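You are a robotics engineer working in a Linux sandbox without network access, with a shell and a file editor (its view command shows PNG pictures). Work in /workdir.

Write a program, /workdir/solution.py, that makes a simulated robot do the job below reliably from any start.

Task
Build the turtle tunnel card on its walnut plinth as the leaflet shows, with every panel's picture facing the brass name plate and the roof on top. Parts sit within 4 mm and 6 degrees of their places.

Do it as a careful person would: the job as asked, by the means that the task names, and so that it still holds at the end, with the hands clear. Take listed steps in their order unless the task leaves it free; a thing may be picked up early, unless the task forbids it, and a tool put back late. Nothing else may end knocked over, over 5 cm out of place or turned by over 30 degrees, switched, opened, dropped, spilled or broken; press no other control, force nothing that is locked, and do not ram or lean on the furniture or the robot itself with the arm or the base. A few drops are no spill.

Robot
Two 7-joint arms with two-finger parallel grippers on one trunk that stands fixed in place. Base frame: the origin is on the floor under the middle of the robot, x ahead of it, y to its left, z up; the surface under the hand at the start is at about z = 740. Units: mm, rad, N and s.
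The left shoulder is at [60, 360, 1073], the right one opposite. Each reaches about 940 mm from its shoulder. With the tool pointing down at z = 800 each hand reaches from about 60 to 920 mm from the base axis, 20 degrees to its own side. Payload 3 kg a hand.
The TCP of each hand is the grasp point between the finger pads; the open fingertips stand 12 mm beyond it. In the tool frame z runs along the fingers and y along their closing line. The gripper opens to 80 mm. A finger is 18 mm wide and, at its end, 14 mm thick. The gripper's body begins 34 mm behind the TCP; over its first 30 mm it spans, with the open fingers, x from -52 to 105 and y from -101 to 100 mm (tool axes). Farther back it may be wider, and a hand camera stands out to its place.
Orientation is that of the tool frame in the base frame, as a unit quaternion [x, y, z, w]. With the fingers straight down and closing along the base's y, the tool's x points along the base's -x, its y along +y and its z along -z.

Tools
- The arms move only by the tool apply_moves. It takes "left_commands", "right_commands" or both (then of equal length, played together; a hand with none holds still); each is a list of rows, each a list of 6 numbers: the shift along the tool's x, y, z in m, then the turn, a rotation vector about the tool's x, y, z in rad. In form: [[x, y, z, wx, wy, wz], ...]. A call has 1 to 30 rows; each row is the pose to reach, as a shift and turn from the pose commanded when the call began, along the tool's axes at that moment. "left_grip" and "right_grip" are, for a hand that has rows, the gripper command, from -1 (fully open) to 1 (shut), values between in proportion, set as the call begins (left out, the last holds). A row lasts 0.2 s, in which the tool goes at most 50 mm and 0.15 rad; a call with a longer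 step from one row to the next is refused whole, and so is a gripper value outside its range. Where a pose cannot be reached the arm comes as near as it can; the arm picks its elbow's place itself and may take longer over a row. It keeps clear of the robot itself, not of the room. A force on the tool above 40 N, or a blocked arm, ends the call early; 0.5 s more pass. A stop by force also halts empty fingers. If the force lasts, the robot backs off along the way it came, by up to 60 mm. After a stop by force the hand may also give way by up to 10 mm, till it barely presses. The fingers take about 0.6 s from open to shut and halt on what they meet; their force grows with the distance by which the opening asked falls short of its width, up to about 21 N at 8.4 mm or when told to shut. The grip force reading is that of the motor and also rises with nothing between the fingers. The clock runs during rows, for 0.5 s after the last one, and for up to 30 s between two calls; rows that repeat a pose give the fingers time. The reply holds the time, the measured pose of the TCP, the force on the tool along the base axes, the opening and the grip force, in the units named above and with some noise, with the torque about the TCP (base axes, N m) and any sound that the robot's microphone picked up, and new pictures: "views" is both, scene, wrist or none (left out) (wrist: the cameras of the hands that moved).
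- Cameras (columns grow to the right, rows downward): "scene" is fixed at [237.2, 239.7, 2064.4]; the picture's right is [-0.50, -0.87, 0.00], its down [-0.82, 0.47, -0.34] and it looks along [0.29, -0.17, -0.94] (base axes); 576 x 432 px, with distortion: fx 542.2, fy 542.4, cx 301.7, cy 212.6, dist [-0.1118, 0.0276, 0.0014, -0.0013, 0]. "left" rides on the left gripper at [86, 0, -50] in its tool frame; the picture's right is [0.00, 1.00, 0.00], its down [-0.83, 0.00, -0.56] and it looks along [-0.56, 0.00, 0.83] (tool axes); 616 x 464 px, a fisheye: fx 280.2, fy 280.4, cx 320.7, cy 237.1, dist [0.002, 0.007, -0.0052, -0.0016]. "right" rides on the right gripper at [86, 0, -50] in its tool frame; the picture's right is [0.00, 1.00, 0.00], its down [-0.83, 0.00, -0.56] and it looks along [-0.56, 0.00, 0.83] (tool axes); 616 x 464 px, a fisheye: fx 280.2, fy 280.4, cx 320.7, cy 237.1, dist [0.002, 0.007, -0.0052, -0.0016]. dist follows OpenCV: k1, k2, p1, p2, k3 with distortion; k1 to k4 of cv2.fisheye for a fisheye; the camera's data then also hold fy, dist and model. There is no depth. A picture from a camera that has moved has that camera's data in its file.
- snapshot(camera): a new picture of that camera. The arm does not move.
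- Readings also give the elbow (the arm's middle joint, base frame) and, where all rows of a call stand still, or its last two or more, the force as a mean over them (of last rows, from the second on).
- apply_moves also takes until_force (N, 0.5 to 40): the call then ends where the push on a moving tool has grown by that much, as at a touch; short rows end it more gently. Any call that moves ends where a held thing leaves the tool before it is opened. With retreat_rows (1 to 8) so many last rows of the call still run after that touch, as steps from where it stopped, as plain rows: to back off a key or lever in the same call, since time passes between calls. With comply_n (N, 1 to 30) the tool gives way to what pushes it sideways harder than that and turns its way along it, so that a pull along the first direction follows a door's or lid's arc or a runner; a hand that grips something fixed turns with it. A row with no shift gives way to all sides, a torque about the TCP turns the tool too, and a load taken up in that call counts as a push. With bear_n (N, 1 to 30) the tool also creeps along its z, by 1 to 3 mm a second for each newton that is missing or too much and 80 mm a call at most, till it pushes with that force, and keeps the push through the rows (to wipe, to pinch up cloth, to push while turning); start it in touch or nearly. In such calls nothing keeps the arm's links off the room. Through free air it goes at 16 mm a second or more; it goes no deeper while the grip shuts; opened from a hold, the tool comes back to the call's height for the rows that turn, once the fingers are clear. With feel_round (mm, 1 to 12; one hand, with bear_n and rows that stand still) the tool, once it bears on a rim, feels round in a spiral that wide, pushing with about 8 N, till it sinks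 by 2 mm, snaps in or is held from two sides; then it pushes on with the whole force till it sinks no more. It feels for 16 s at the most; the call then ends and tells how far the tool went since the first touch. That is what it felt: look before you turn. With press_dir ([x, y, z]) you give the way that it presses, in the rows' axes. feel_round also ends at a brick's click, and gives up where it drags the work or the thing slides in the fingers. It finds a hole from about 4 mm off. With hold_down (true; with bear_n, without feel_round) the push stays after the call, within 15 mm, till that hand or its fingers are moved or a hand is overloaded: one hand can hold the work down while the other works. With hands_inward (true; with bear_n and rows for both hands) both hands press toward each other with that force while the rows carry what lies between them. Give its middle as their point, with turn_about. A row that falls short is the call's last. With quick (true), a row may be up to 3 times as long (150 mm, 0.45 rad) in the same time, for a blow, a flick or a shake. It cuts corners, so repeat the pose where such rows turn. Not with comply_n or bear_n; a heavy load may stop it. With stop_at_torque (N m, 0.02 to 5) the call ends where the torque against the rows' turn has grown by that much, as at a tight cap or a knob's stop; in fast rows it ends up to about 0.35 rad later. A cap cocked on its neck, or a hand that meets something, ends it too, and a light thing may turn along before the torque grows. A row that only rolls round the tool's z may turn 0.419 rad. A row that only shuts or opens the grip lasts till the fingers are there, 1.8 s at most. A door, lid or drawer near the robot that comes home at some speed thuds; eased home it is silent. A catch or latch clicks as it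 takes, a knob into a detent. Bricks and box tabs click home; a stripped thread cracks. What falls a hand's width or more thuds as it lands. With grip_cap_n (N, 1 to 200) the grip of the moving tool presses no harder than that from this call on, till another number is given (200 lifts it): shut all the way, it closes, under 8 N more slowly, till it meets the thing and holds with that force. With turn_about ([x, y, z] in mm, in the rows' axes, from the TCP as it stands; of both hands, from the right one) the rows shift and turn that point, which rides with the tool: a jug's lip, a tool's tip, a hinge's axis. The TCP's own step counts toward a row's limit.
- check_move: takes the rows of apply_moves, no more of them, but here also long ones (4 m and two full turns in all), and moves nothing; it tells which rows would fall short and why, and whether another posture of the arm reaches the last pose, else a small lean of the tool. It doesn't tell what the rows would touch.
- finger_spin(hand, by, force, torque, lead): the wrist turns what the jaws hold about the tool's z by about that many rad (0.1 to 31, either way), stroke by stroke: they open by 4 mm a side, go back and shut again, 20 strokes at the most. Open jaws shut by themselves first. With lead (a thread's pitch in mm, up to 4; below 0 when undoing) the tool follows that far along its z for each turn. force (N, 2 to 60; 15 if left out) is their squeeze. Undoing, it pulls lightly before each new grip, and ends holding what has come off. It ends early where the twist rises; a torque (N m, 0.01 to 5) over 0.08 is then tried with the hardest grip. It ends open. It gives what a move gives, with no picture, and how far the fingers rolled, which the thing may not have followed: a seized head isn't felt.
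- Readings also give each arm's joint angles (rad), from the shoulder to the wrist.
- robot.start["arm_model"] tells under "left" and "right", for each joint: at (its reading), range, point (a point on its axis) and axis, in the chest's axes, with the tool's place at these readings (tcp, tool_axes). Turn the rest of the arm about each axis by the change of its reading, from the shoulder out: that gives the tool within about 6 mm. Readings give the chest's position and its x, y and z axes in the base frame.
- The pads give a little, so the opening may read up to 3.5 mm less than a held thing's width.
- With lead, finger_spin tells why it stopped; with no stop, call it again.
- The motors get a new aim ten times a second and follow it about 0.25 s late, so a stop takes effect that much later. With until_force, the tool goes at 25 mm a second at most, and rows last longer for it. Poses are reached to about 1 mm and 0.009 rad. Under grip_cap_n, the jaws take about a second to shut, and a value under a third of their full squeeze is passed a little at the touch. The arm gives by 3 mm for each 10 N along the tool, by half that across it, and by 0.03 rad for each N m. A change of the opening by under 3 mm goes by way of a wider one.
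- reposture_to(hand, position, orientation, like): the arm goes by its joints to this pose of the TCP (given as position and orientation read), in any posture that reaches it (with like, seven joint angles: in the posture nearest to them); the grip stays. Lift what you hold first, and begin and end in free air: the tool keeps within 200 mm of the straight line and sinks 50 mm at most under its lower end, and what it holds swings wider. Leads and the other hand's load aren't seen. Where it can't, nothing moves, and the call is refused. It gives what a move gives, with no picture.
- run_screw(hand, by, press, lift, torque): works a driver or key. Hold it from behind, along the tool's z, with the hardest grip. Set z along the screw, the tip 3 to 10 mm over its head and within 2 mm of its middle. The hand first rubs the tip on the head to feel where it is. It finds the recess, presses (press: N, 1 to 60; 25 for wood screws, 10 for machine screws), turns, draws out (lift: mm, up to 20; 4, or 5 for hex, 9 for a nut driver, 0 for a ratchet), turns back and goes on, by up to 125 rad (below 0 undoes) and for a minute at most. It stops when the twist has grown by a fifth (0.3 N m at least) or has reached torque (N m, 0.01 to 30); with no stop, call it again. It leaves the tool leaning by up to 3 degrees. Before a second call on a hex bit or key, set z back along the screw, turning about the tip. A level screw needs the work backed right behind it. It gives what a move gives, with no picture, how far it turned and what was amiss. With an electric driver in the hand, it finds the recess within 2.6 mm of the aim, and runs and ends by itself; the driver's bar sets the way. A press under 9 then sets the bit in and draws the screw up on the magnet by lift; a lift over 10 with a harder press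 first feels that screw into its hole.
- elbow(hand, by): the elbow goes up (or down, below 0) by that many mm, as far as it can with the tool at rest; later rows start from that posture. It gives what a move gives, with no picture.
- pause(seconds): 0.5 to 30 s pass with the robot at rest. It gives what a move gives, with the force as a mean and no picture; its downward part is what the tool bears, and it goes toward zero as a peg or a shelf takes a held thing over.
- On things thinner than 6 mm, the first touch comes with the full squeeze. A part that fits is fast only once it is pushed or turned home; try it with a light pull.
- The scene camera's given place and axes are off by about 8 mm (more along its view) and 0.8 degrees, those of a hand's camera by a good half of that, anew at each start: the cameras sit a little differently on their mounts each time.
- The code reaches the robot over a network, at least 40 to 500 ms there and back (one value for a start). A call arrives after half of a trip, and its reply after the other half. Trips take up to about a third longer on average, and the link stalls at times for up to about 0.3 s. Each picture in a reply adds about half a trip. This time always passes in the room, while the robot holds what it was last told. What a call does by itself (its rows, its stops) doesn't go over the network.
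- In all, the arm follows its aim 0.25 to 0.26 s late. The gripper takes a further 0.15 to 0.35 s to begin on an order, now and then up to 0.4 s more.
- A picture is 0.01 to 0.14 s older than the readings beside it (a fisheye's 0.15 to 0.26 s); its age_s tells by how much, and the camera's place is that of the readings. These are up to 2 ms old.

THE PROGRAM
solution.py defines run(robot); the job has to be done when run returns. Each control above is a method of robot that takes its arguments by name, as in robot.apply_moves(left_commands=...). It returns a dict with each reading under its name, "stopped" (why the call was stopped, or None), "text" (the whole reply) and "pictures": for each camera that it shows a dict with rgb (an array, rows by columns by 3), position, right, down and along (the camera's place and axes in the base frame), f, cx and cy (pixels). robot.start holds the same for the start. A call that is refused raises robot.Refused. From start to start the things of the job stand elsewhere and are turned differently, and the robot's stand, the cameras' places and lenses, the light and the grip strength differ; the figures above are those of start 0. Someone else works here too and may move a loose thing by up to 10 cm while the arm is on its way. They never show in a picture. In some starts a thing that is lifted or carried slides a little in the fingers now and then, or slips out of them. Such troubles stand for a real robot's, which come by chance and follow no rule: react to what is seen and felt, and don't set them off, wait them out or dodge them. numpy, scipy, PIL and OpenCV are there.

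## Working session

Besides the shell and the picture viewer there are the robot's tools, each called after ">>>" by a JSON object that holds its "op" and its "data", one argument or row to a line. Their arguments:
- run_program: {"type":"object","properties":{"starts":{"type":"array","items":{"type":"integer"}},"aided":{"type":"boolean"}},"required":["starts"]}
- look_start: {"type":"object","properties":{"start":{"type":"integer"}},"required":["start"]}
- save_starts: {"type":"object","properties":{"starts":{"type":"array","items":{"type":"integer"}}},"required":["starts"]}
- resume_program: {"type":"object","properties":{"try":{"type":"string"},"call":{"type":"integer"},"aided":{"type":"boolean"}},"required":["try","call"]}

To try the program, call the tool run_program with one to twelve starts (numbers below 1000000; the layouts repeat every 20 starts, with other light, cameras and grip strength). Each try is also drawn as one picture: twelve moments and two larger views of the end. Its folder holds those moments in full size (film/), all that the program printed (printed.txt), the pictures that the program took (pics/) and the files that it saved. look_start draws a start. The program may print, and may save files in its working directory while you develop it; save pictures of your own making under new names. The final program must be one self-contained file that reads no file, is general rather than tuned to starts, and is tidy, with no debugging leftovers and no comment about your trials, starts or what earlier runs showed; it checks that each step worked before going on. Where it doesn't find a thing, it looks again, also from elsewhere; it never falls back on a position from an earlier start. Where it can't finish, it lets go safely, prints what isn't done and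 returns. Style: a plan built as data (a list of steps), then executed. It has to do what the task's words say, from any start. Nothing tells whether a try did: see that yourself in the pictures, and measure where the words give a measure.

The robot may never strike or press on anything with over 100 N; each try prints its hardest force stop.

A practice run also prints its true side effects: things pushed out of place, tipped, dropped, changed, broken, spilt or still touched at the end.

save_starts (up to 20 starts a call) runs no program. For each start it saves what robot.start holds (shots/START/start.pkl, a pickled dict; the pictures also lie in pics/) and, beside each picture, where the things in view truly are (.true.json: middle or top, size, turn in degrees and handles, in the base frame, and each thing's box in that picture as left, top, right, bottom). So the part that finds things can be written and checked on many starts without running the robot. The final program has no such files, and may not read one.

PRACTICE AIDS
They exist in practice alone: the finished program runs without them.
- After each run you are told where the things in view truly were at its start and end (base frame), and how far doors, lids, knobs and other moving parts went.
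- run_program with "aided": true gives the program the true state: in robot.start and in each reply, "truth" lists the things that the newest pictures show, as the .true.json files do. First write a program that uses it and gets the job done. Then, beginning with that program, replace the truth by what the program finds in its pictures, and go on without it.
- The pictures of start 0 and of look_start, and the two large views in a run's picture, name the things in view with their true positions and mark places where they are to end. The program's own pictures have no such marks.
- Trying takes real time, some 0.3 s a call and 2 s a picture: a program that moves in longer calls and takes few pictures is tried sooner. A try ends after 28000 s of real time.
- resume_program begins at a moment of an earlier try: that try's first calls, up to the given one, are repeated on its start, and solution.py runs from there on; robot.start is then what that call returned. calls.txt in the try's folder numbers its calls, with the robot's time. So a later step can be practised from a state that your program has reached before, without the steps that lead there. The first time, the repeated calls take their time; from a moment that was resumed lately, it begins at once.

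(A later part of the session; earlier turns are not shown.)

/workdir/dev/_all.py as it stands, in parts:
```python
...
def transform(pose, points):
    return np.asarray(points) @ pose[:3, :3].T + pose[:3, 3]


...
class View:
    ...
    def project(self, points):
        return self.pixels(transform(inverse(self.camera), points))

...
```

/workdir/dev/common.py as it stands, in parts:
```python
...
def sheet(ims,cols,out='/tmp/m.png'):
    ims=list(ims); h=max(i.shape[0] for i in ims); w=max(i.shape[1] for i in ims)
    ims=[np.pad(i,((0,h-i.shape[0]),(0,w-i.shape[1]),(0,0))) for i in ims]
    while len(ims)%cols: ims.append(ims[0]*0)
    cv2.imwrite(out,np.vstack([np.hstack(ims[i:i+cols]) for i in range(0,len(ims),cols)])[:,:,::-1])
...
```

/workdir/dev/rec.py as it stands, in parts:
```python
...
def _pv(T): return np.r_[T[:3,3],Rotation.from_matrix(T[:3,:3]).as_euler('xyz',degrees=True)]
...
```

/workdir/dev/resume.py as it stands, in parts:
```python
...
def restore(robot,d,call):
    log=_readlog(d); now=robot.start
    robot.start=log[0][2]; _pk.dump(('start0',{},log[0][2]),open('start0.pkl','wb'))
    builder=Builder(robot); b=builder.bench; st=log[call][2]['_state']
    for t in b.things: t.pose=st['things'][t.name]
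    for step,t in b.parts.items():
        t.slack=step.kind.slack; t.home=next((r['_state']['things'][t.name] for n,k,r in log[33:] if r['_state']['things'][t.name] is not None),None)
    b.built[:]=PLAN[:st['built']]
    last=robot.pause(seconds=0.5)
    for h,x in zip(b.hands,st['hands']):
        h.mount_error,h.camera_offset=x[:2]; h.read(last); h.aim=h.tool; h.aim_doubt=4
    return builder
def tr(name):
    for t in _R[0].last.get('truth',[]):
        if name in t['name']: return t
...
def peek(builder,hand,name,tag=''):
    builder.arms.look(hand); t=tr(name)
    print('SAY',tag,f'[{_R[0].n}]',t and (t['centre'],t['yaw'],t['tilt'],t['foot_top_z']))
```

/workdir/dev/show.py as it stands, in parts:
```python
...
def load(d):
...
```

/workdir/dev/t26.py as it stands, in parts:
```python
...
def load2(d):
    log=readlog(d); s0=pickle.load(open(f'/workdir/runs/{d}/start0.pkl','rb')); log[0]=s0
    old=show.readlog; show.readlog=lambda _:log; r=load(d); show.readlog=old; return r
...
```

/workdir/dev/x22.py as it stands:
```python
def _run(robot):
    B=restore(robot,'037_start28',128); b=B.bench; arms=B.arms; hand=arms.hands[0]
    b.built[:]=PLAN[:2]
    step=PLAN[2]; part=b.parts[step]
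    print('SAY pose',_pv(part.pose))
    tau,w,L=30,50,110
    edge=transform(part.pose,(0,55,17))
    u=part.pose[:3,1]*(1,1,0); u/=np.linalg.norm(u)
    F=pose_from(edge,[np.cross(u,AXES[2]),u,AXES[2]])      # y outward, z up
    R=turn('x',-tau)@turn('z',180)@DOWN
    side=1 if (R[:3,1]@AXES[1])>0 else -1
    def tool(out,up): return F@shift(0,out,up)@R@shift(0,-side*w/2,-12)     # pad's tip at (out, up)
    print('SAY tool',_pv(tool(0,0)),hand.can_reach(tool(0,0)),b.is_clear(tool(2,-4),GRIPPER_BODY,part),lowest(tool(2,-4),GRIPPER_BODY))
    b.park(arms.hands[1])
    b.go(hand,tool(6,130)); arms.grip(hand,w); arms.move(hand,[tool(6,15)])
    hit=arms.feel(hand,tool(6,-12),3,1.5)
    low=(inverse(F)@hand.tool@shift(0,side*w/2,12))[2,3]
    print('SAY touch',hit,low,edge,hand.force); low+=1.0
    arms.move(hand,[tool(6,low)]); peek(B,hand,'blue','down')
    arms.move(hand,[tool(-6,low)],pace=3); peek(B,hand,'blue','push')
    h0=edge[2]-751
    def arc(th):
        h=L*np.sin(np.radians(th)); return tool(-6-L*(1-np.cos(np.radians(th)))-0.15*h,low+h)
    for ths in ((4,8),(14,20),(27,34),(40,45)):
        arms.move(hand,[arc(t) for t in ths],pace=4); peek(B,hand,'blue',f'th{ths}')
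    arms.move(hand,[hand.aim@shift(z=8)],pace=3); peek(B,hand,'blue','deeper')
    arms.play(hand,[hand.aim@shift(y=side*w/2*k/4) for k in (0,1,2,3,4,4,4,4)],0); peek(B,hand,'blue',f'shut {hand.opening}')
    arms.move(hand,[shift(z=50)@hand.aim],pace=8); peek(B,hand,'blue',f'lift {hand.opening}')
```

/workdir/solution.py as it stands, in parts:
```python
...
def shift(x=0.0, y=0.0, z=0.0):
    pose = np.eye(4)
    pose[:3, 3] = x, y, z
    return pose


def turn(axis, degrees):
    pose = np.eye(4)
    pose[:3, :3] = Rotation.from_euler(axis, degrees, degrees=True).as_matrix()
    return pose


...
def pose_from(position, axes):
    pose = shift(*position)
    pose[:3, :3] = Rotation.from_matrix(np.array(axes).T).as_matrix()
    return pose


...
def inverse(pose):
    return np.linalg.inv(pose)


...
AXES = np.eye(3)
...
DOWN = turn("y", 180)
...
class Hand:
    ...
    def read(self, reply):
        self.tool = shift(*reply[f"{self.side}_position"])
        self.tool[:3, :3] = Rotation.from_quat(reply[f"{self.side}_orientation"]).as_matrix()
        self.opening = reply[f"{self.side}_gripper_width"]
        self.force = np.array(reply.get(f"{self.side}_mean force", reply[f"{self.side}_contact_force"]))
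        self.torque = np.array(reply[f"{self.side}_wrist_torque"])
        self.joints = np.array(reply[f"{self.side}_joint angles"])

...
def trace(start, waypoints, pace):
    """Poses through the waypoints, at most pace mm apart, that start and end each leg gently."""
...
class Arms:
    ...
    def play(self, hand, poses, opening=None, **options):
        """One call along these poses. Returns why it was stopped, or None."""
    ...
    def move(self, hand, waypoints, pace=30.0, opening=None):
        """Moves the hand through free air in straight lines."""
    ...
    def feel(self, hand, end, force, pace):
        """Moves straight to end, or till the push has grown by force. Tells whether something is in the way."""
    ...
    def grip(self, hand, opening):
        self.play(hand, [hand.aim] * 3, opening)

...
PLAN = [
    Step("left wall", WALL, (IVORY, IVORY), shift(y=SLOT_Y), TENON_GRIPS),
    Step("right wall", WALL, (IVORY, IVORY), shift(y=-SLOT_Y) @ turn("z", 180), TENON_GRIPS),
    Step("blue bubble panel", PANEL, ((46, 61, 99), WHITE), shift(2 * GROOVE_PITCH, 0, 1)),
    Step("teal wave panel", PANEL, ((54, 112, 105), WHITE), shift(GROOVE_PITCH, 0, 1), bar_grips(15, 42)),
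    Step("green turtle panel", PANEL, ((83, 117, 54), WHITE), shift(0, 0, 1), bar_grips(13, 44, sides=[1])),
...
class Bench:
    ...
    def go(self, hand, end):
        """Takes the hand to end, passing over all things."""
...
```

```bash
cd /workdir; python - <<'E'
s=open('dev/resume.py').read()
s=s.replace("""    robot.start=log[0][2]; _pk.dump(('start0',{},log[0][2]),open('start0.pkl','wb'))
""","""    p=f'/workdir/runs/{d}/start0.pkl'
    robot.start=_pk.load(open(p,'rb'))[2] if _os.path.exists(p) else log[0][2]; _pk.dump(('start0',{},robot.start),open('start0.pkl','wb'))
""")
s=s.replace("""t.home=next((r['_state']['things'][t.name] for n,k,r in log[33:] if r['_state']['things'][t.name] is not None),None)""","""t.home=st['homes'][t.name] if 'homes' in st else next((r['_state']['things'][t.name] for n,k,r in log[33:] if r['_state']['things'][t.name] is not None),None)""")
open('dev/resume.py','w').write(s)
s=open('dev/x22.py').read().replace("'037_start28',128","'040_start16',40")
open('dev/x22.py','w').write(s)
E
tail -3 runs/040_start16/calls.txt; cat src/*.py dev/rec.py dev/resume.py dev/x22.py > solution.py
```

```text
136 221.5 s snapshot
137 255.6 s reposture_to
138 255.7 s snapshot
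```

>>> {"op": "resume_program", "data": {
  "try": "040_start16",
  "call": 138,
  "aided": true
}}

```text
start 16: the program ran to its end; ended at 291 s after 23 calls; force stops 0; side effects: none; picture: runs/041_start16/film.png
truly, at the start (base frame, mm): grooved side wall middle [722.0, 104.0, 805.0], turned -90.0 degrees; grooved side wall middle [722.0, -144.0, 805.0], turned 90.0 degrees; cream window panel middle [770.0, -252.0, 791.0], turned -90.0 degrees; pink coral panel middle [589.0, 212.0, 791.0], turned -90.0 degrees; green turtle panel middle [770.0, 212.0, 791.0], turned -90.0 degrees; teal wave panel middle [700.0, -252.0, 791.0], turned -90.0 degrees; blue bubble panel middle [680.0, 212.0, 791.0], turned -90.0 degrees; walnut roof middle [587.0, -310.0, 764.0], turned -161.0 degrees; walnut plinth middle [680.0, -20.0, 763.0], turned -90.0 degrees; tunnel card board middle [677.0, -20.0, 752.0], turned -90.0 degrees
truly, at the end (base frame, mm): grooved side wall middle [687.0, 37.0, 813.0], turned -90.0 degrees; grooved side wall middle [687.0, -76.0, 813.0], turned 90.0 degrees; cream window panel middle [769.0, -252.0, 791.0], turned -90.0 degrees; pink coral panel middle [589.0, 212.0, 791.0], turned -90.0 degrees; green turtle panel middle [769.0, 212.0, 791.0], turned -90.0 degrees; teal wave panel middle [699.0, -252.0, 791.0], turned -90.0 degrees; blue bubble panel middle [640.0, 206.0, 759.0], turned -91.0 degrees; walnut roof middle [587.0, -310.0, 764.0], turned -161.0 degrees; walnut plinth middle [680.0, -20.0, 763.0], turned -90.0 degrees; tunnel card board middle [677.0, -20.0, 752.0], turned -90.0 degrees; tunnel card leaflet middle [942.0, -20.0, 873.0], turned -90.0 degrees
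SAY pose [ 681.41  213.21  764.84  177.67  -80.31 -177.5 ]
SAY tool [664.51 252.51 785.25 150.     0.     0.2 ] True False 760.1966528904704
SAY touch True -3.9566747103589464 [664.46 268.16 762.36] [0.4 1.  0.5]
SAY down [7] ([642.0, 212.0, 759.0], -90.0, 99, [751.0, 766.0])
SAY push [9] ([641.0, 207.0, 759.0], -91.0, 99, [751.0, 766.0])
SAY th(4, 8) [11] ([640.0, 206.0, 759.0], -91.0, 99, [751.0, 766.0])
SAY th(14, 20) [13] ([640.0, 206.0, 759.0], -91.0, 99, [751.0, 766.0])
SAY th(27, 34) [15] ([640.0, 206.0, 759.0], -91.0, 99, [751.0, 766.0])
SAY th(40, 45) [17] ([640.0, 206.0, 759.0], -91.0, 99, [751.0, 766.0])
SAY deeper [19] ([640.0, 206.0, 759.0], -91.0, 99, [751.0, 766.0])
SAY shut 0.1 [21] ([640.0, 206.0, 759.0], -91.0, 99, [751.0, 766.0])
SAY lift 0.1 [23] ([640.0, 206.0, 759.0], -91.0, 99, [751.0, 766.0])
```

```bash
cd /workdir/dev; cat t26.py | head -30; ls ../runs/041_start16/pics | head -30; cat ../runs/041_start16/trace.txt | cut -c1-150 | head -20
```

```text
from show import *
import show
def load2(d):
    log=readlog(d); s0=pickle.load(open(f'/workdir/runs/{d}/start0.pkl','rb')); log[0]=s0
    old=show.readlog; show.readlog=lambda _:log; r=load(d); show.readlog=old; return r
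if __name__=='__main__':
    log,arms,vs,things=load2('034_start14'); print(sorted(vs))
    k=sorted(vs)[-2:]; th=things(31); th0=things(22)
    sheet([np.ascontiguousarray(draw(vs[i],[t[5]],t,s=2)) for t in (th,th0) for i in k],2)
    for i in k: print(pv(vs[i].tool),vs[i].picture.get('age_s'))
166_left.json
166_left.png
174_left.json
174_left.png
176_left.json
176_left.png
178_left.json
178_left.png
180_left.json
180_left.png
182_left.json
182_left.png
184_left.json
184_left.png
187_left.json
187_left.png
189_left.json
189_left.png
191_left.json
191_left.png
SAY pose [ 681.41  213.21  764.84  177.67  -80.31 -177.5 ]
SAY tool [664.51 252.51 785.25 150.     0.     0.2 ] True False 760.1966528904704
   [5 t=270.1] left at [665.1 258.7 781.3] F [0.4 1.  0.5] w 49.9 STOP stopped in row 16 (left hand): the force on the tool changed by as much as was 
SAY touch True -3.9566747103589464 [664.46 268.16 762.36] [0.4 1.  0.5]
SAY down [7] ([642.0, 212.0, 759.0], -90.0, 99, [751.0, 766.0])
SAY push [9] ([641.0, 207.0, 759.0], -91.0, 99, [751.0, 766.0])
SAY th(4, 8) [11] ([640.0, 206.0, 759.0], -91.0, 99, [751.0, 766.0])
SAY th(14, 20) [13] ([640.0, 206.0, 759.0], -91.0, 99, [751.0, 766.0])
SAY th(27, 34) [15] ([640.0, 206.0, 759.0], -91.0, 99, [751.0, 766.0])
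SAY th(40, 45) [17] ([640.0, 206.0, 759.0], -91.0, 99, [751.0, 766.0])
SAY deeper [19] ([640.0, 206.0, 759.0], -91.0, 99, [751.0, 766.0])
   [20 t=288.6] left at [664.9 220.5 841.4] F [-0.1 -1.3  0.1] w 0.1 
SAY shut 0.1 [21] ([640.0, 206.0, 759.0], -91.0, 99, [751.0, 766.0])
SAY lift 0.1 [23] ([640.0, 206.0, 759.0], -91.0, 99, [751.0, 766.0])
```

```bash
cd /workdir/dev; python - <<'E'
from t26 import *
log,arms,vs,things=load2('041_start16')
ims=[]
for k in (7,9,11,13):
    v=vs[k]; tip=transform(v.tool,(0,-25,12)); print(k,pv(v.tool),tip,transform(v.tool,(0,25,12)))
    c=v.project(tip[None])[0].astype(int)
    x0,y0=max(c[0]-70,0),max(c[1]-60,0)
    im=cv2.resize(v.picture['rgb'][y0:y0+120,x0:x0+160],None,fx=5,fy=5,interpolation=cv2.INTER_CUBIC)
    ims.append(im)
sheet(ims,2)
E
```

```text
7 [665.1  258.6  782.5  149.98  -0.02   0.36] [665.01 274.24 759.6 ] [665.27 230.95 784.62]
9 [665.8  246.8  783.5  149.98   0.06   0.22] [665.72 262.44 760.6 ] [665.91 219.15 785.62]
11 [664.8  243.2  797.8  149.98   0.06   0.22] [664.72 258.84 774.9 ] [664.91 215.55 799.92]
13 [663.9  233.7  819.8  149.98   0.06   0.22] [663.82 249.34 796.9 ] [664.01 206.05 821.92]
```

View /tmp/m.png

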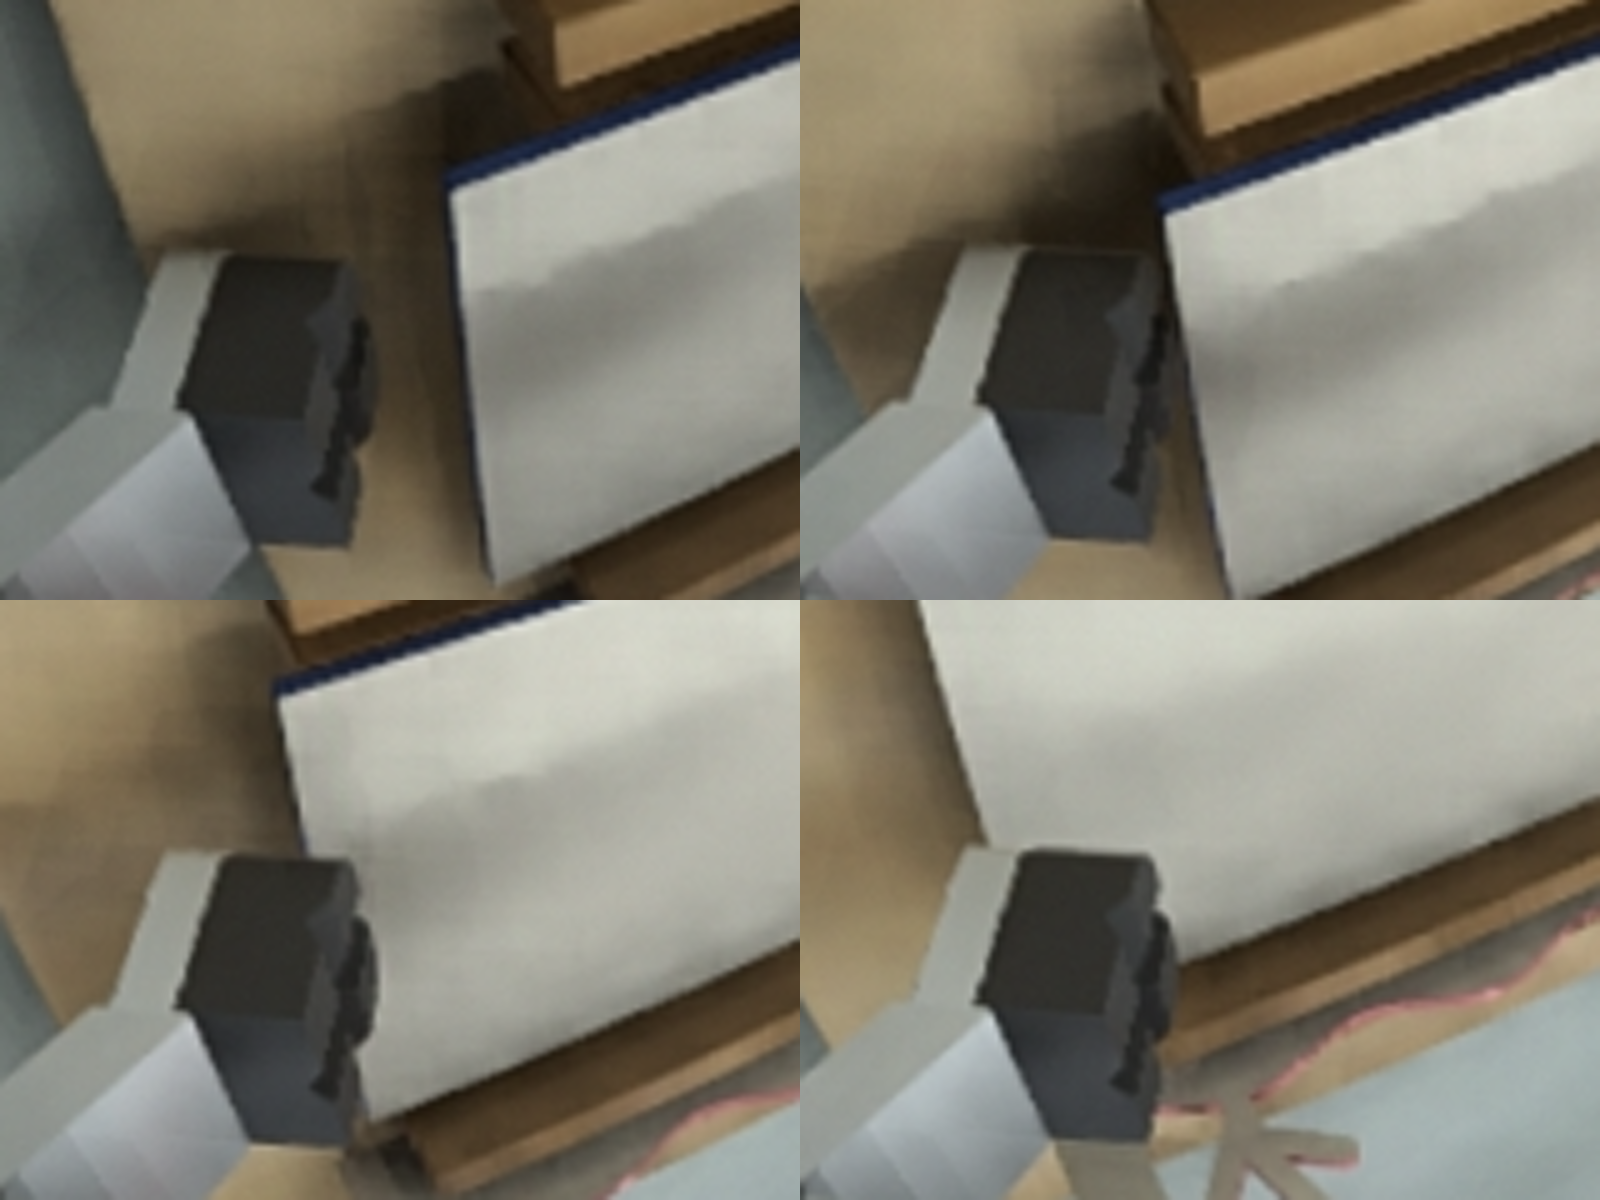

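```bash
cd /workdir; cat > dev/x24.py <<'E'
def _run(robot):
    B=restore(robot,'040_start16',40); b=B.bench; arms=B.arms; hand=arms.hands[0]
    b.built[:]=PLAN[:2]
    step=PLAN[2]; part=b.parts[step]
    u=part.pose[:3,1]*(1,1,0); u/=np.linalg.norm(u)
    C=pose_from(part.centre,[np.cross(u,AXES[2]),u,AXES[2]])
    top=C@turn('z',180)@DOWN@shift(z=-12)
    b.go(hand,shift(z=20)@top); arms.grip(hand,30)
    hit=arms.feel(hand,shift(z=-6)@top,2,1.5); print('SAY touch',hit,hand.tool[2,3]-top[2,3],hand.force)
    t0=hand.aim
    arms.play(hand,trace(t0,[shift(*u*40)@t0],4),bear_n=2); print('SAY drag',_pv(hand.tool),hand.force); hand.aim=hand.tool
    arms.move(hand,[shift(z=15)@hand.aim],pace=8); peek(B,hand,'blue','dragged')
    part.pose=shift(*u*40)@part.pose
    tau,w,L=30,50,110
    edge=transform(part.pose,(0,55,35))
    F=pose_from(edge,[np.cross(u,AXES[2]),u,AXES[2]])      # y outward, z up
    R=turn('x',-tau)@turn('z',180)@DOWN
    side=1 if (R[:3,1]@AXES[1])>0 else -1
    def tool(out,up): return F@shift(0,out,up)@R@shift(0,-side*w/2,-12)     # pad's tip at (out, up)
    b.go(hand,tool(6,130)); arms.grip(hand,w); arms.move(hand,[tool(6,15)])
    hit=arms.feel(hand,tool(6,-9),3,1.5)
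    low=(inverse(F)@hand.tool@shift(0,side*w/2,12))[2,3]
    print('SAY touch',hit,low,edge,hand.force); low+=hit
    arms.move(hand,[tool(6,low)]); peek(B,hand,'blue','down')
    arms.move(hand,[tool(-9,low)],pace=3); peek(B,hand,'blue','push')
    def arc(th):
        h=L*np.sin(np.radians(th)); return tool(-9-L*(1-np.cos(np.radians(th)))-0.3*h,low+h)
    for ths in ((4,8),(14,20),(27,34),(40,45)):
        arms.move(hand,[arc(t) for t in ths],pace=4); peek(B,hand,'blue',f'th{ths}')
    arms.move(hand,[hand.aim@shift(z=5)],pace=3); peek(B,hand,'blue','deeper')
    arms.play(hand,[hand.aim@shift(y=side*w/2*k/4) for k in (0,1,2,3,4,4,4,4)],0); peek(B,hand,'blue',f'shut {hand.opening}')
    arms.move(hand,[shift(z=50)@hand.aim],pace=8); peek(B,hand,'blue',f'lift {hand.opening}')
E
cat src/*.py dev/rec.py dev/resume.py dev/x24.py > solution.py
```

```text
(no output)
```

>>> {"op": "resume_program", "data": {
  "try": "040_start16",
  "call": 138,
  "aided": true
}}

```text
start 16: the program ran to its end; ended at 307 s after 31 calls; force stops 0; side effects: none; picture: runs/042_start16/film.png
truly, at the start (base frame, mm): grooved side wall middle [722.0, 104.0, 805.0], turned -90.0 degrees; grooved side wall middle [722.0, -144.0, 805.0], turned 90.0 degrees; cream window panel middle [770.0, -252.0, 791.0], turned -90.0 degrees; pink coral panel middle [589.0, 212.0, 791.0], turned -90.0 degrees; green turtle panel middle [770.0, 212.0, 791.0], turned -90.0 degrees; teal wave panel middle [700.0, -252.0, 791.0], turned -90.0 degrees; blue bubble panel middle [680.0, 212.0, 791.0], turned -90.0 degrees; walnut roof middle [587.0, -310.0, 764.0], turned -161.0 degrees; walnut plinth middle [680.0, -20.0, 763.0], turned -90.0 degrees; tunnel card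 board middle [677.0, -20.0, 752.0], turned -90.0 degrees
truly, at the end (base frame, mm): grooved side wall middle [687.0, 37.0, 813.0], turned -90.0 degrees; grooved side wall middle [687.0, -76.0, 813.0], turned 90.0 degrees; cream window panel middle [769.0, -252.0, 791.0], turned -90.0 degrees; pink coral panel middle [589.0, 212.0, 791.0], turned -90.0 degrees; green turtle panel middle [769.0, 212.0, 791.0], turned -90.0 degrees; teal wave panel middle [700.0, -252.0, 791.0], turned -90.0 degrees; blue bubble panel middle [642.0, 227.0, 759.0], turned -90.0 degrees; walnut roof middle [587.0, -310.0, 764.0], turned -161.0 degrees; walnut plinth middle [680.0, -20.0, 763.0], turned -90.0 degrees; tunnel card board middle [677.0, -20.0, 752.0], turned -90.0 degrees; tunnel card leaflet middle [942.0, -20.0, 873.0], turned -90.0 degrees
SAY touch True 3.3842016156943373 [ 0.1 -0.1  0.1]
SAY drag [642.6  253.4  773.3  180.    -0.11   0.11] [ 0.1 -0.8  3.5]
SAY dragged [8] ([642.0, 227.0, 759.0], -90.0, 100, [751.0, 766.0])
SAY touch False -8.830432145945135 [646.57 308.12 759.33] [0.02 0.05 0.09]
SAY down [15] ([642.0, 227.0, 759.0], -90.0, 100, [751.0, 766.0])
SAY push [17] ([642.0, 227.0, 759.0], -90.0, 100, [751.0, 766.0])
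SAY th(4, 8) [19] ([642.0, 227.0, 759.0], -90.0, 100, [751.0, 766.0])
SAY th(14, 20) [21] ([642.0, 227.0, 759.0], -90.0, 100, [751.0, 766.0])
SAY th(27, 34) [23] ([642.0, 227.0, 759.0], -90.0, 100, [751.0, 766.0])
SAY th(40, 45) [25] ([642.0, 227.0, 759.0], -90.0, 100, [751.0, 766.0])
SAY deeper [27] ([642.0, 227.0, 759.0], -90.0, 100, [751.0, 766.0])
SAY shut 0.1 [29] ([642.0, 227.0, 759.0], -90.0, 100, [751.0, 766.0])
SAY lift 0.1 [31] ([642.0, 227.0, 759.0], -90.0, 100, [751.0, 766.0])
```

```bash
cd /workdir; python - <<'E'
s=open('dev/x24.py').read()
s=s.replace("arms.play(hand,trace(t0,[shift(*u*40)@t0],4),bear_n=2)","arms.play(hand,[t0]*8+trace(t0,[shift(*u*42)@t0],4),bear_n=4)")
s=s.replace("part.pose=shift(*u*40)@part.pose","part.pose=shift(*(np.array(tr('blue')['centre'])-part.centre)*(0,1,0))@part.pose")
open('dev/x24.py','w').write(s)
E
cat src/*.py dev/rec.py dev/resume.py dev/x24.py > solution.py
```

```text
(no output)
```

>>> {"op": "resume_program", "data": {
  "try": "040_start16",
  "call": 138,
  "aided": true
}}

```text
start 16: the program ran to its end; ended at 308 s after 31 calls; force stops 0; side effects: none; picture: runs/043_start16/film.png
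truly, at the start (base frame, mm): grooved side wall middle [722.0, 104.0, 805.0], turned -90.0 degrees; grooved side wall middle [722.0, -144.0, 805.0], turned 90.0 degrees; cream window panel middle [770.0, -252.0, 791.0], turned -90.0 degrees; pink coral panel middle [589.0, 212.0, 791.0], turned -90.0 degrees; green turtle panel middle [770.0, 212.0, 791.0], turned -90.0 degrees; teal wave panel middle [700.0, -252.0, 791.0], turned -90.0 degrees; blue bubble panel middle [680.0, 212.0, 791.0], turned -90.0 degrees; walnut roof middle [587.0, -310.0, 764.0], turned -161.0 degrees; walnut plinth middle [680.0, -20.0, 763.0], turned -90.0 degrees; tunnel card board middle [677.0, -20.0, 752.0], turned -90.0 degrees
truly, at the end (base frame, mm): grooved side wall middle [687.0, 31.0, 813.0], turned -90.0 degrees; grooved side wall middle [687.0, -82.0, 813.0], turned 90.0 degrees; cream window panel middle [769.0, -257.0, 791.0], turned -90.0 degrees; pink coral panel middle [588.0, 206.0, 791.0], turned -90.0 degrees; green turtle panel middle [768.0, 207.0, 791.0], turned -90.0 degrees; teal wave panel middle [699.0, -257.0, 791.0], turned -90.0 degrees; blue bubble panel middle [640.0, 217.0, 758.0], turned -91.0 degrees; walnut roof middle [588.0, -315.0, 764.0], turned -161.0 degrees; walnut plinth middle [680.0, -25.0, 763.0], turned -90.0 degrees; tunnel card board middle [677.0, -26.0, 752.0], turned -90.0 degrees; tunnel card leaflet middle [942.0, -20.0, 873.0], turned -90.0 degrees
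SAY touch True 3.48420161569436 [-0.3 -0.8 -0.4]
SAY drag [642.5  254.8  773.6  179.66  -0.11  -0.11] [-0.9 -2.6  3.8]
SAY dragged [8] ([642.0, 235.0, 759.0], -92.0, 100, [751.0, 766.0])
SAY touch False -8.830160211753206 [646.71 290.01 759.33] [-0.16  0.02 -0.18]
SAY down [15] ([642.0, 235.0, 759.0], -92.0, 100, [751.0, 766.0])
SAY push [17] ([641.0, 232.0, 759.0], -92.0, 100, [751.0, 766.0])
SAY th(4, 8) [19] ([640.0, 217.0, 758.0], -91.0, 99, [751.0, 766.0])
SAY th(14, 20) [21] ([640.0, 217.0, 758.0], -91.0, 99, [751.0, 766.0])
SAY th(27, 34) [23] ([640.0, 217.0, 758.0], -91.0, 99, [751.0, 766.0])
SAY th(40, 45) [25] ([640.0, 217.0, 758.0], -91.0, 99, [751.0, 766.0])
SAY deeper [27] ([640.0, 217.0, 758.0], -91.0, 99, [751.0, 766.0])
SAY shut 0.1 [29] ([640.0, 217.0, 758.0], -91.0, 99, [751.0, 766.0])
SAY lift 0.1 [31] ([640.0, 217.0, 758.0], -91.0, 99, [751.0, 766.0])
```

```bash
cd /workdir; cat > dev/x22.py <<'E'
def _run(robot):
    B=restore(robot,'040_start16',40); b=B.bench; arms=B.arms; hand=arms.hands[0]
    b.built[:]=PLAN[:2]
    step=PLAN[2]; part=b.parts[step]
    tau,w,L=22,40,110
    edge=transform(part.pose,(0,55,7))
    u=part.pose[:3,1]*(1,1,0); u/=np.linalg.norm(u)
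    F=pose_from(edge,[np.cross(u,AXES[2]),u,AXES[2]])      # y outward, z up
    def tool(out,up,t=tau): return F@shift(0,out,up)@turn('x',-t)@turn('z',180)@DOWN@shift(0,w/2,-12)     # pad's tip at (out, up)
    b.go(hand,tool(7,130)); arms.grip(hand,w); arms.move(hand,[tool(7,10)])
    hit=arms.feel(hand,tool(7,-14),3,1.5)
    low=(inverse(F)@hand.tool@shift(0,-w/2,12))[2,3]
    print('SAY touch',hit,low,edge,hand.force)
    def pk(tag): peek(B,hand,'blue',f'{tag} tip {transform(hand.tool,(0,-w/2,12))} F {hand.force}')
    arms.move(hand,[tool(7,low)]); pk('down')
    arms.move(hand,[tool(-5,low)],pace=3); pk('push')
    def arc(th):
        h=L*np.sin(np.radians(th)); return tool(-5-L*(1-np.cos(np.radians(th)))-min(0.6*h,8+0.1*h),low+h,min(35,tau+th/2))
    for ths in ((3,6),(10,15,20),(27,34),(40,45)):
        arms.move(hand,[arc(t) for t in ths],pace=4); pk(f'th{ths[-1]}')
    arms.move(hand,[hand.aim@shift(z=8)],pace=3); pk('deeper')
    arms.play(hand,[hand.aim@shift(y=-w/2*k/4) for k in (0,1,2,3,4,4,4,4)],0); peek(B,hand,'blue',f'shut {hand.opening}')
    arms.move(hand,[shift(z=50)@hand.aim],pace=8); peek(B,hand,'blue',f'lift {hand.opening}')
E
cat src/*.py dev/rec.py dev/resume.py dev/x22.py > solution.py
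```

```text
(no output)
```

>>> {"op": "resume_program", "data": {
  "try": "040_start16",
  "call": 138,
  "aided": true
}}

```text
start 16: the program ran to its end; ended at 291 s after 23 calls; force stops 0; side effects: none; picture: runs/044_start16/film.png
truly, at the start (base frame, mm): grooved side wall middle [722.0, 104.0, 805.0], turned -90.0 degrees; grooved side wall middle [722.0, -144.0, 805.0], turned 90.0 degrees; cream window panel middle [770.0, -252.0, 791.0], turned -90.0 degrees; pink coral panel middle [589.0, 212.0, 791.0], turned -90.0 degrees; green turtle panel middle [770.0, 212.0, 791.0], turned -90.0 degrees; teal wave panel middle [700.0, -252.0, 791.0], turned -90.0 degrees; blue bubble panel middle [680.0, 212.0, 791.0], turned -90.0 degrees; walnut roof middle [587.0, -310.0, 764.0], turned -161.0 degrees; walnut plinth middle [680.0, -20.0, 763.0], turned -90.0 degrees; tunnel card board middle [677.0, -20.0, 752.0], turned -90.0 degrees
truly, at the end (base frame, mm): grooved side wall middle [687.0, 37.0, 813.0], turned -90.0 degrees; grooved side wall middle [687.0, -76.0, 813.0], turned 90.0 degrees; cream window panel middle [769.0, -252.0, 791.0], turned -90.0 degrees; pink coral panel middle [589.0, 212.0, 791.0], turned -90.0 degrees; green turtle panel middle [769.0, 204.0, 791.0], turned -90.0 degrees; teal wave panel middle [699.0, -252.0, 791.0], turned -90.0 degrees; blue bubble panel middle [641.0, 202.0, 759.0], turned -92.0 degrees; walnut roof middle [587.0, -310.0, 764.0], turned -161.0 degrees; walnut plinth middle [680.0, -20.0, 763.0], turned -90.0 degrees; tunnel card board middle [677.0, -20.0, 752.0], turned -90.0 degrees; tunnel card leaflet middle [942.0, -20.0, 873.0], turned -90.0 degrees
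SAY touch True -7.395236608636605 [674.31 268.19 764.04] [ 0.  -0.2  0.2]
SAY down tip [675.63 275.25 756.76] F [-0.6 -0.4  0.6] [7] ([642.0, 212.0, 759.0], -90.0, 99, [751.0, 766.0])
SAY push tip [674.69 263.36 758.52] F [0.4 1.2 0.8] [9] ([641.0, 210.0, 759.0], -90.0, 99, [751.0, 766.0])
SAY th6 tip [674.4  256.57 769.18] F [ 1.2 -0.7 -0.1] [11] ([641.0, 202.0, 759.0], -92.0, 99, [751.0, 766.0])
SAY th20 tip [673.84 244.78 793.72] F [ 0.3 -0.7  0.4] [13] ([641.0, 202.0, 759.0], -92.0, 99, [751.0, 766.0])
SAY th34 tip [673.81 229.67 817.53] F [ 0.2 -0.8  0.2] [15] ([641.0, 202.0, 759.0], -92.0, 99, [751.0, 766.0])
SAY th45 tip [674.04 215.14 833.27] F [ 0.1  0.2 -0.4] [17] ([641.0, 202.0, 759.0], -92.0, 99, [751.0, 766.0])
SAY deeper tip [674.04 210.14 826.47] F [ 0.  -0.1 -0.3] [19] ([641.0, 202.0, 759.0], -92.0, 99, [751.0, 766.0])
SAY shut 0.0 [21] ([641.0, 202.0, 759.0], -92.0, 99, [751.0, 766.0])
SAY lift 0.0 [23] ([641.0, 202.0, 759.0], -92.0, 99, [751.0, 766.0])
```

```bash
cd /workdir; cat > dev/x25.py <<'E'
def _run(robot):
    B=restore(robot,'040_start16',40); b=B.bench; arms=B.arms; hand=arms.hands[0]
    b.built[:]=PLAN[:2]
    step=PLAN[2]; part=b.parts[step]
    w,L=80,110
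    F=b.plinth.pose@shift(-45,75,-23)      # backstop line on the board, y outward
    def tool(out,up,t): return F@shift(0,out,up)@turn('x',-t)@turn('z',180)@DOWN@shift(0,w/2,-12)     # pad's tip at (out, up)
    def tip(): return (inverse(F)@hand.tool@shift(0,-w/2,12))[:3,3]
    def pk(tag): peek(B,hand,'blue',f'{tag} tip {tip()} F {hand.force}'); print('SAY plinth',tr('plinth') and tr('plinth')['centre'])
    b.go(hand,tool(220,130,12)); arms.move(hand,[tool(220,15,12)])
    hit=arms.feel(hand,tool(220,-2,12),3,1.5); print('SAY touch',hit,tip(),hand.force); low=tip()[2]
    arms.move(hand,[tool(220,low+0.5,12),tool(116,low+.5,12)],pace=6); pk('pushed')
    arms.move(hand,[tool(121,6,4)],pace=4)
    hit=arms.feel(hand,tool(121,-3,4),3,1.5); print('SAY touch',hit,tip(),hand.force); low=tip()[2]
    hit=arms.feel(hand,tool(107,low,4),2,1.5); pk(f'butt {hit}')
    L0=tip()[1]
    def arc(th):
        r=np.radians(th); return tool((L0-th/12)*np.cos(r),low+(L0-th/12)*np.sin(r),min(30,4+th/2))
    for ths in ((3,6),(10,15,20),(27,34,41),(48,55,60)):
        arms.move(hand,[arc(t) for t in ths],pace=4); pk(f'th{ths[-1]}')
    arms.move(hand,[hand.aim@shift(z=10)],pace=3); pk('deeper')
    for k in (60,40,20,8,0):
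        arms.play(hand,[hand.aim@shift(y=-(hand.opening-k)/2)]*3,k)
    peek(B,hand,'blue',f'shut {hand.opening}')
    arms.move(hand,[shift(z=50)@hand.aim],pace=8); peek(B,hand,'blue',f'lift {hand.opening}')
E
cat src/*.py dev/rec.py dev/resume.py dev/x25.py > solution.py
```

```text
(no output)
```

>>> {"op": "resume_program", "data": {
  "try": "040_start16",
  "call": 138,
  "aided": true
}}

```text
start 16: the program ran to its end; ended at 301 s after 29 calls; force stops 0; side effects: none; picture: runs/045_start16/film.png
truly, at the start (base frame, mm): grooved side wall middle [722.0, 104.0, 805.0], turned -90.0 degrees; grooved side wall middle [722.0, -144.0, 805.0], turned 90.0 degrees; cream window panel middle [770.0, -252.0, 791.0], turned -90.0 degrees; pink coral panel middle [589.0, 212.0, 791.0], turned -90.0 degrees; green turtle panel middle [770.0, 212.0, 791.0], turned -90.0 degrees; teal wave panel middle [700.0, -252.0, 791.0], turned -90.0 degrees; blue bubble panel middle [680.0, 212.0, 791.0], turned -90.0 degrees; walnut roof middle [587.0, -310.0, 764.0], turned -161.0 degrees; walnut plinth middle [680.0, -20.0, 763.0], turned -90.0 degrees; tunnel card board middle [677.0, -20.0, 752.0], turned -90.0 degrees
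truly, at the end (base frame, mm): grooved side wall middle [686.0, 36.0, 813.0], turned -89.0 degrees; grooved side wall middle [687.0, -77.0, 813.0], turned 91.0 degrees; cream window panel middle [770.0, -252.0, 791.0], turned -90.0 degrees; pink coral panel middle [589.0, 212.0, 791.0], turned -90.0 degrees; green turtle panel middle [770.0, 212.0, 791.0], turned -90.0 degrees; teal wave panel middle [700.0, -252.0, 791.0], turned -90.0 degrees; blue bubble panel middle [649.0, 142.0, 759.0], turned -90.0 degrees; walnut roof middle [587.0, -310.0, 764.0], turned -161.0 degrees; walnut plinth middle [679.0, -21.0, 763.0], turned -89.0 degrees; tunnel card board middle [677.0, -20.0, 752.0], turned -90.0 degrees; tunnel card leaflet middle [942.0, -20.0, 873.0], turned -90.0 degrees
SAY touch True [ -0.4  219.57   7.02] [-0.6 -0.6  0.4]
SAY pushed tip [  0.79 115.7    9.43] F [0.3 3.3 4.8] [7] ([648.0, 141.0, 759.0], -91.0, 101, [751.0, 768.0])
SAY plinth [680.0, -20.0, 763.0]
SAY touch True [  0.74 118.45   9.59] [0.1 2.2 4.7]
SAY butt True tip [  0.57 118.63   9.83] F [-0.5  2.1  1.9] [11] ([649.0, 142.0, 759.0], -90.0, 101, [751.0, 768.0])
SAY plinth [679.0, -21.0, 763.0]
SAY th6 tip [ -1.73 117.36  21.43] F [ 0.2 -0.4 -1.2] [13] ([649.0, 142.0, 759.0], -90.0, 100, [751.0, 768.0])
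SAY plinth [679.0, -21.0, 763.0]
SAY th20 tip [  0.55 111.2   48.85] F [-0.1  0.5 -0.6] [15] ([649.0, 142.0, 759.0], -90.0, 100, [751.0, 768.0])
SAY plinth [679.0, -21.0, 763.0]
SAY th41 tip [ 0.25 85.41 83.85] F [-0.1 -0.2  0.2] [17] ([649.0, 142.0, 759.0], -90.0, 100, [751.0, 768.0])
SAY plinth [679.0, -21.0, 763.0]
SAY th60 tip [  1.09  56.62 109.86] F [ 0.2 -0.5 -0.1] [19] ([649.0, 142.0, 759.0], -90.0, 100, [751.0, 768.0])
SAY plinth [679.0, -21.0, 763.0]
SAY deeper tip [  1.02  51.32 100.36] F [ 0.1  0.4 -0.7] [21] ([649.0, 142.0, 759.0], -90.0, 100, [751.0, 768.0])
SAY plinth [679.0, -21.0, 763.0]
SAY shut 0.3 [27] ([649.0, 142.0, 759.0], -90.0, 100, [751.0, 768.0])
SAY lift 0.3 [29] ([649.0, 142.0, 759.0], -90.0, 100, [751.0, 768.0])
```

```bash
cd /workdir; cat > dev/x26.py <<'E'
def _run(robot):
    B=restore(robot,'040_start16',40); b=B.bench; arms=B.arms; hand=arms.hands[0]
    b.built[:]=PLAN[:2]
    step=PLAN[2]; part=b.parts[step]
    L=110
    F=b.plinth.pose@shift(-40,310,-23)      # the board's end, y outward
    def tool(out,up,t,w): return F@shift(0,out,up)@turn('x',-t)@turn('z',180)@DOWN@shift(0,w/2,-12)     # outer pad's tip at (out, up)
    def tip(w): return (inverse(F)@hand.tool@shift(0,-w/2,12))[:3,3]
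    def pk(tag,w): peek(B,hand,'blue',f'{tag} tip {tip(w)} F {hand.force}')
    inner=177-310-15
    b.go(hand,tool(inner-6,130,5,0)); arms.grip(hand,0); arms.move(hand,[tool(inner-6,20,5,0)])
    arms.move(hand,[tool(inner-6,3.5,5,0)],pace=5)
    arms.move(hand,[tool(inner+42,3.5,5,0)],pace=4); pk('pushed',0)
    arms.move(hand,[tool(inner+38,30,5,0)],pace=8)
    w=80; tau=40; e=tr('blue')['centre'][1]+55-F[1,3]
    b.go(hand,tool(e+6,130,tau,w)); arms.grip(hand,w); arms.move(hand,[tool(e+6,15,tau,w)])
    hit=arms.feel(hand,tool(e+6,-0.5,tau,w),3,2); pk(f'down {hit} e {e}',w)
    arms.move(hand,[tool(e-8,0,tau,w)],pace=3); pk('push',w)
    def arc(th):
        h=L*np.sin(np.radians(th)); return tool(e-8-L*(1-np.cos(np.radians(th)))-min(0.4*h,4+0.1*h),h,tau,w)
    for ths in ((3,6),(10,15,20),(27,34),(40,45)):
        arms.move(hand,[arc(t) for t in ths],pace=4); pk(f'th{ths[-1]}',w)
    arms.move(hand,[hand.aim@shift(z=6)],pace=3); pk('deeper',w)
    for k in (60,40,20,8,0):
        arms.play(hand,[hand.aim@shift(y=-(hand.opening-k)/2)]*3,k)
    peek(B,hand,'blue',f'shut {hand.opening}')
    arms.move(hand,[shift(z=50)@hand.aim],pace=8); peek(B,hand,'blue',f'lift {hand.opening}')
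E
cat src/*.py dev/rec.py dev/resume.py dev/x26.py > solution.py
```

```text
(no output)
```

>>> {"op": "resume_program", "data": {
  "try": "040_start16",
  "call": 138,
  "aided": true
}}

```text
start 16: the program ran to its end; ended at 309 s after 36 calls; force stops 0; side effects: none; picture: runs/046_start16/film.png
truly, at the start (base frame, mm): grooved side wall middle [722.0, 104.0, 805.0], turned -90.0 degrees; grooved side wall middle [722.0, -144.0, 805.0], turned 90.0 degrees; cream window panel middle [770.0, -252.0, 791.0], turned -90.0 degrees; pink coral panel middle [589.0, 212.0, 791.0], turned -90.0 degrees; green turtle panel middle [770.0, 212.0, 791.0], turned -90.0 degrees; teal wave panel middle [700.0, -252.0, 791.0], turned -90.0 degrees; blue bubble panel middle [680.0, 212.0, 791.0], turned -90.0 degrees; walnut roof middle [587.0, -310.0, 764.0], turned -161.0 degrees; walnut plinth middle [680.0, -20.0, 763.0], turned -90.0 degrees; tunnel card board middle [677.0, -20.0, 752.0], turned -90.0 degrees
truly, at the end (base frame, mm): grooved side wall middle [687.0, 37.0, 813.0], turned -90.0 degrees; grooved side wall middle [687.0, -76.0, 813.0], turned 90.0 degrees; cream window panel middle [770.0, -252.0, 791.0], turned -90.0 degrees; pink coral panel middle [589.0, 212.0, 791.0], turned -90.0 degrees; green turtle panel middle [770.0, 212.0, 791.0], turned -90.0 degrees; teal wave panel middle [700.0, -252.0, 791.0], turned -90.0 degrees; blue bubble panel middle [639.0, 239.0, 758.0], turned -90.0 degrees; walnut roof middle [587.0, -310.0, 764.0], turned -161.0 degrees; walnut plinth middle [680.0, -20.0, 763.0], turned -90.0 degrees; tunnel card board middle [677.0, -20.0, 752.0], turned -90.0 degrees; tunnel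 card leaflet middle [942.0, -20.0, 873.0], turned -90.0 degrees
SAY pushed tip [   0.72 -105.12    3.32] F [-0.4 -0.4  1. ] [8] ([640.0, 254.0, 758.0], -89.0, 99, [751.0, 766.0])
SAY down False e 18.133518439106524 tip [ 0.9  24.08  2.2 ] F [ 0.31 -0.15  0.13] [16] ([640.0, 254.0, 758.0], -89.0, 99, [751.0, 766.0])
SAY push tip [ 0.97 11.08  3.5 ] F [-0.4 -0.4 -0.1] [18] ([639.0, 249.0, 758.0], -90.0, 99, [751.0, 766.0])
SAY th6 tip [-0.46  4.21 10.59] F [ 0.6 -0.9 -0.2] [20] ([639.0, 241.0, 761.0], -90.0, 99, [751.0, 771.0])
SAY th20 tip [-0.67 -3.59 36.99] F [-0.8 -0.1  0.8] [22] ([639.0, 239.0, 758.0], -90.0, 99, [751.0, 766.0])
SAY th34 tip [ -0.52 -18.38  62.83] F [-1.1 -0.4  0.5] [24] ([639.0, 239.0, 758.0], -90.0, 99, [751.0, 766.0])
SAY th45 tip [ -0.73 -34.08  76.53] F [-0.8  0.8  0.5] [26] ([639.0, 239.0, 758.0], -90.0, 99, [751.0, 766.0])
SAY deeper tip [  0.19 -36.97  73.93] F [-0.1  0.  -0.1] [28] ([639.0, 239.0, 758.0], -90.0, 99, [751.0, 766.0])
SAY shut 0.0 [34] ([639.0, 239.0, 758.0], -90.0, 99, [751.0, 766.0])
SAY lift 0.0 [36] ([639.0, 239.0, 758.0], -90.0, 99, [751.0, 766.0])
```

```bash
cd /workdir; python - <<'E'
s=open('dev/x26.py').read()
i=s.index("    hit=arms.feel(hand,tool(e+6,-0.5"); j=s.index("    arms.move(hand,[hand.aim@shift(z=6)]")
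s=s[:i]+'''    hit=arms.feel(hand,tool(e+6,-5,tau,w),3,2); pk(f'down {hit} e {e}',w); print('SAY',hand.joints)
    lo=tip(w)[2]+0.3*hit; hand.aim=hand.tool
    def arc(th):
        h=L*np.sin(np.radians(th)); return tool(e-8-L*(1-np.cos(np.radians(th)))-min(0.4*h,4+0.1*h),lo+h,tau,w)
    arms.play(hand,[tool(e,lo,tau,w),tool(e-7,lo,tau,w)]+[arc(t) for t in (3,9,17,26,35,42,46,46)]); pk('up',w)
'''+s[j:]
s=s.replace("    b.go(hand,tool(e+6,130,tau,w))","    F=F@shift(x=8)\n    b.go(hand,tool(e+6,130,tau,w))")
open('dev/x26.py','w').write(s)
E
cat src/*.py dev/rec.py dev/resume.py dev/x26.py > solution.py
```

```text
(no output)
```

>>> {"op": "resume_program", "data": {
  "try": "040_start16",
  "call": 138,
  "aided": true
}}

```text
start 16: the program ran to its end; ended at 299 s after 28 calls; force stops 0; side effects: tunnel blue is still touched; picture: runs/047_start16/film.png
truly, at the start (base frame, mm): grooved side wall middle [722.0, 104.0, 805.0], turned -90.0 degrees; grooved side wall middle [722.0, -144.0, 805.0], turned 90.0 degrees; cream window panel middle [770.0, -252.0, 791.0], turned -90.0 degrees; pink coral panel middle [589.0, 212.0, 791.0], turned -90.0 degrees; green turtle panel middle [770.0, 212.0, 791.0], turned -90.0 degrees; teal wave panel middle [700.0, -252.0, 791.0], turned -90.0 degrees; blue bubble panel middle [680.0, 212.0, 791.0], turned -90.0 degrees; walnut roof middle [587.0, -310.0, 764.0], turned -161.0 degrees; walnut plinth middle [680.0, -20.0, 763.0], turned -90.0 degrees; tunnel card board middle [677.0, -20.0, 752.0], turned -90.0 degrees
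truly, at the end (base frame, mm): grooved side wall middle [687.0, 37.0, 813.0], turned -90.0 degrees; grooved side wall middle [687.0, -76.0, 813.0], turned 90.0 degrees; cream window panel middle [770.0, -252.0, 791.0], turned -90.0 degrees; pink coral panel middle [589.0, 212.0, 791.0], turned -90.0 degrees; green turtle panel middle [770.0, 212.0, 791.0], turned -90.0 degrees; teal wave panel middle [700.0, -252.0, 791.0], turned -90.0 degrees; blue bubble panel middle [639.0, 224.0, 843.0], turned -88.0 degrees; walnut roof middle [587.0, -310.0, 764.0], turned -161.0 degrees; walnut plinth middle [680.0, -20.0, 763.0], turned -90.0 degrees; tunnel card board middle [677.0, -20.0, 752.0], turned -90.0 degrees; tunnel card leaflet middle [942.0, -20.0, 873.0], turned -90.0 degrees
SAY pushed tip [   1.12 -105.32    3.32] F [-0.4 -0.4  1. ] [8] ([640.0, 254.0, 758.0], -89.0, 99, [751.0, 766.0])
SAY down True e 18.133518439106524 tip [ 0.61 23.93 -1.86] F [ 0.8 -0.4  0.3] [16] ([640.0, 254.0, 758.0], -89.0, 99, [751.0, 766.0])
SAY [-0.85  0.97  0.85  1.96  0.02  0.59 -3.37]
SAY up tip [  0.24 -34.88  77.13] F [0.2 0.  0.8] [18] ([639.0, 223.0, 796.0], -90.0, 99, [751.0, 841.0])
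SAY deeper tip [ -0.28 -39.75  71.69] F [ 0.4  0.8 -0.1] [20] ([639.0, 221.0, 796.0], -90.0, 99, [751.0, 841.0])
SAY shut 2.4 [26] ([640.0, 218.0, 799.0], -88.0, 91, [761.0, 837.0])
SAY lift 1.4 [28] ([639.0, 224.0, 843.0], -88.0, 91, [800.0, 887.0])
```

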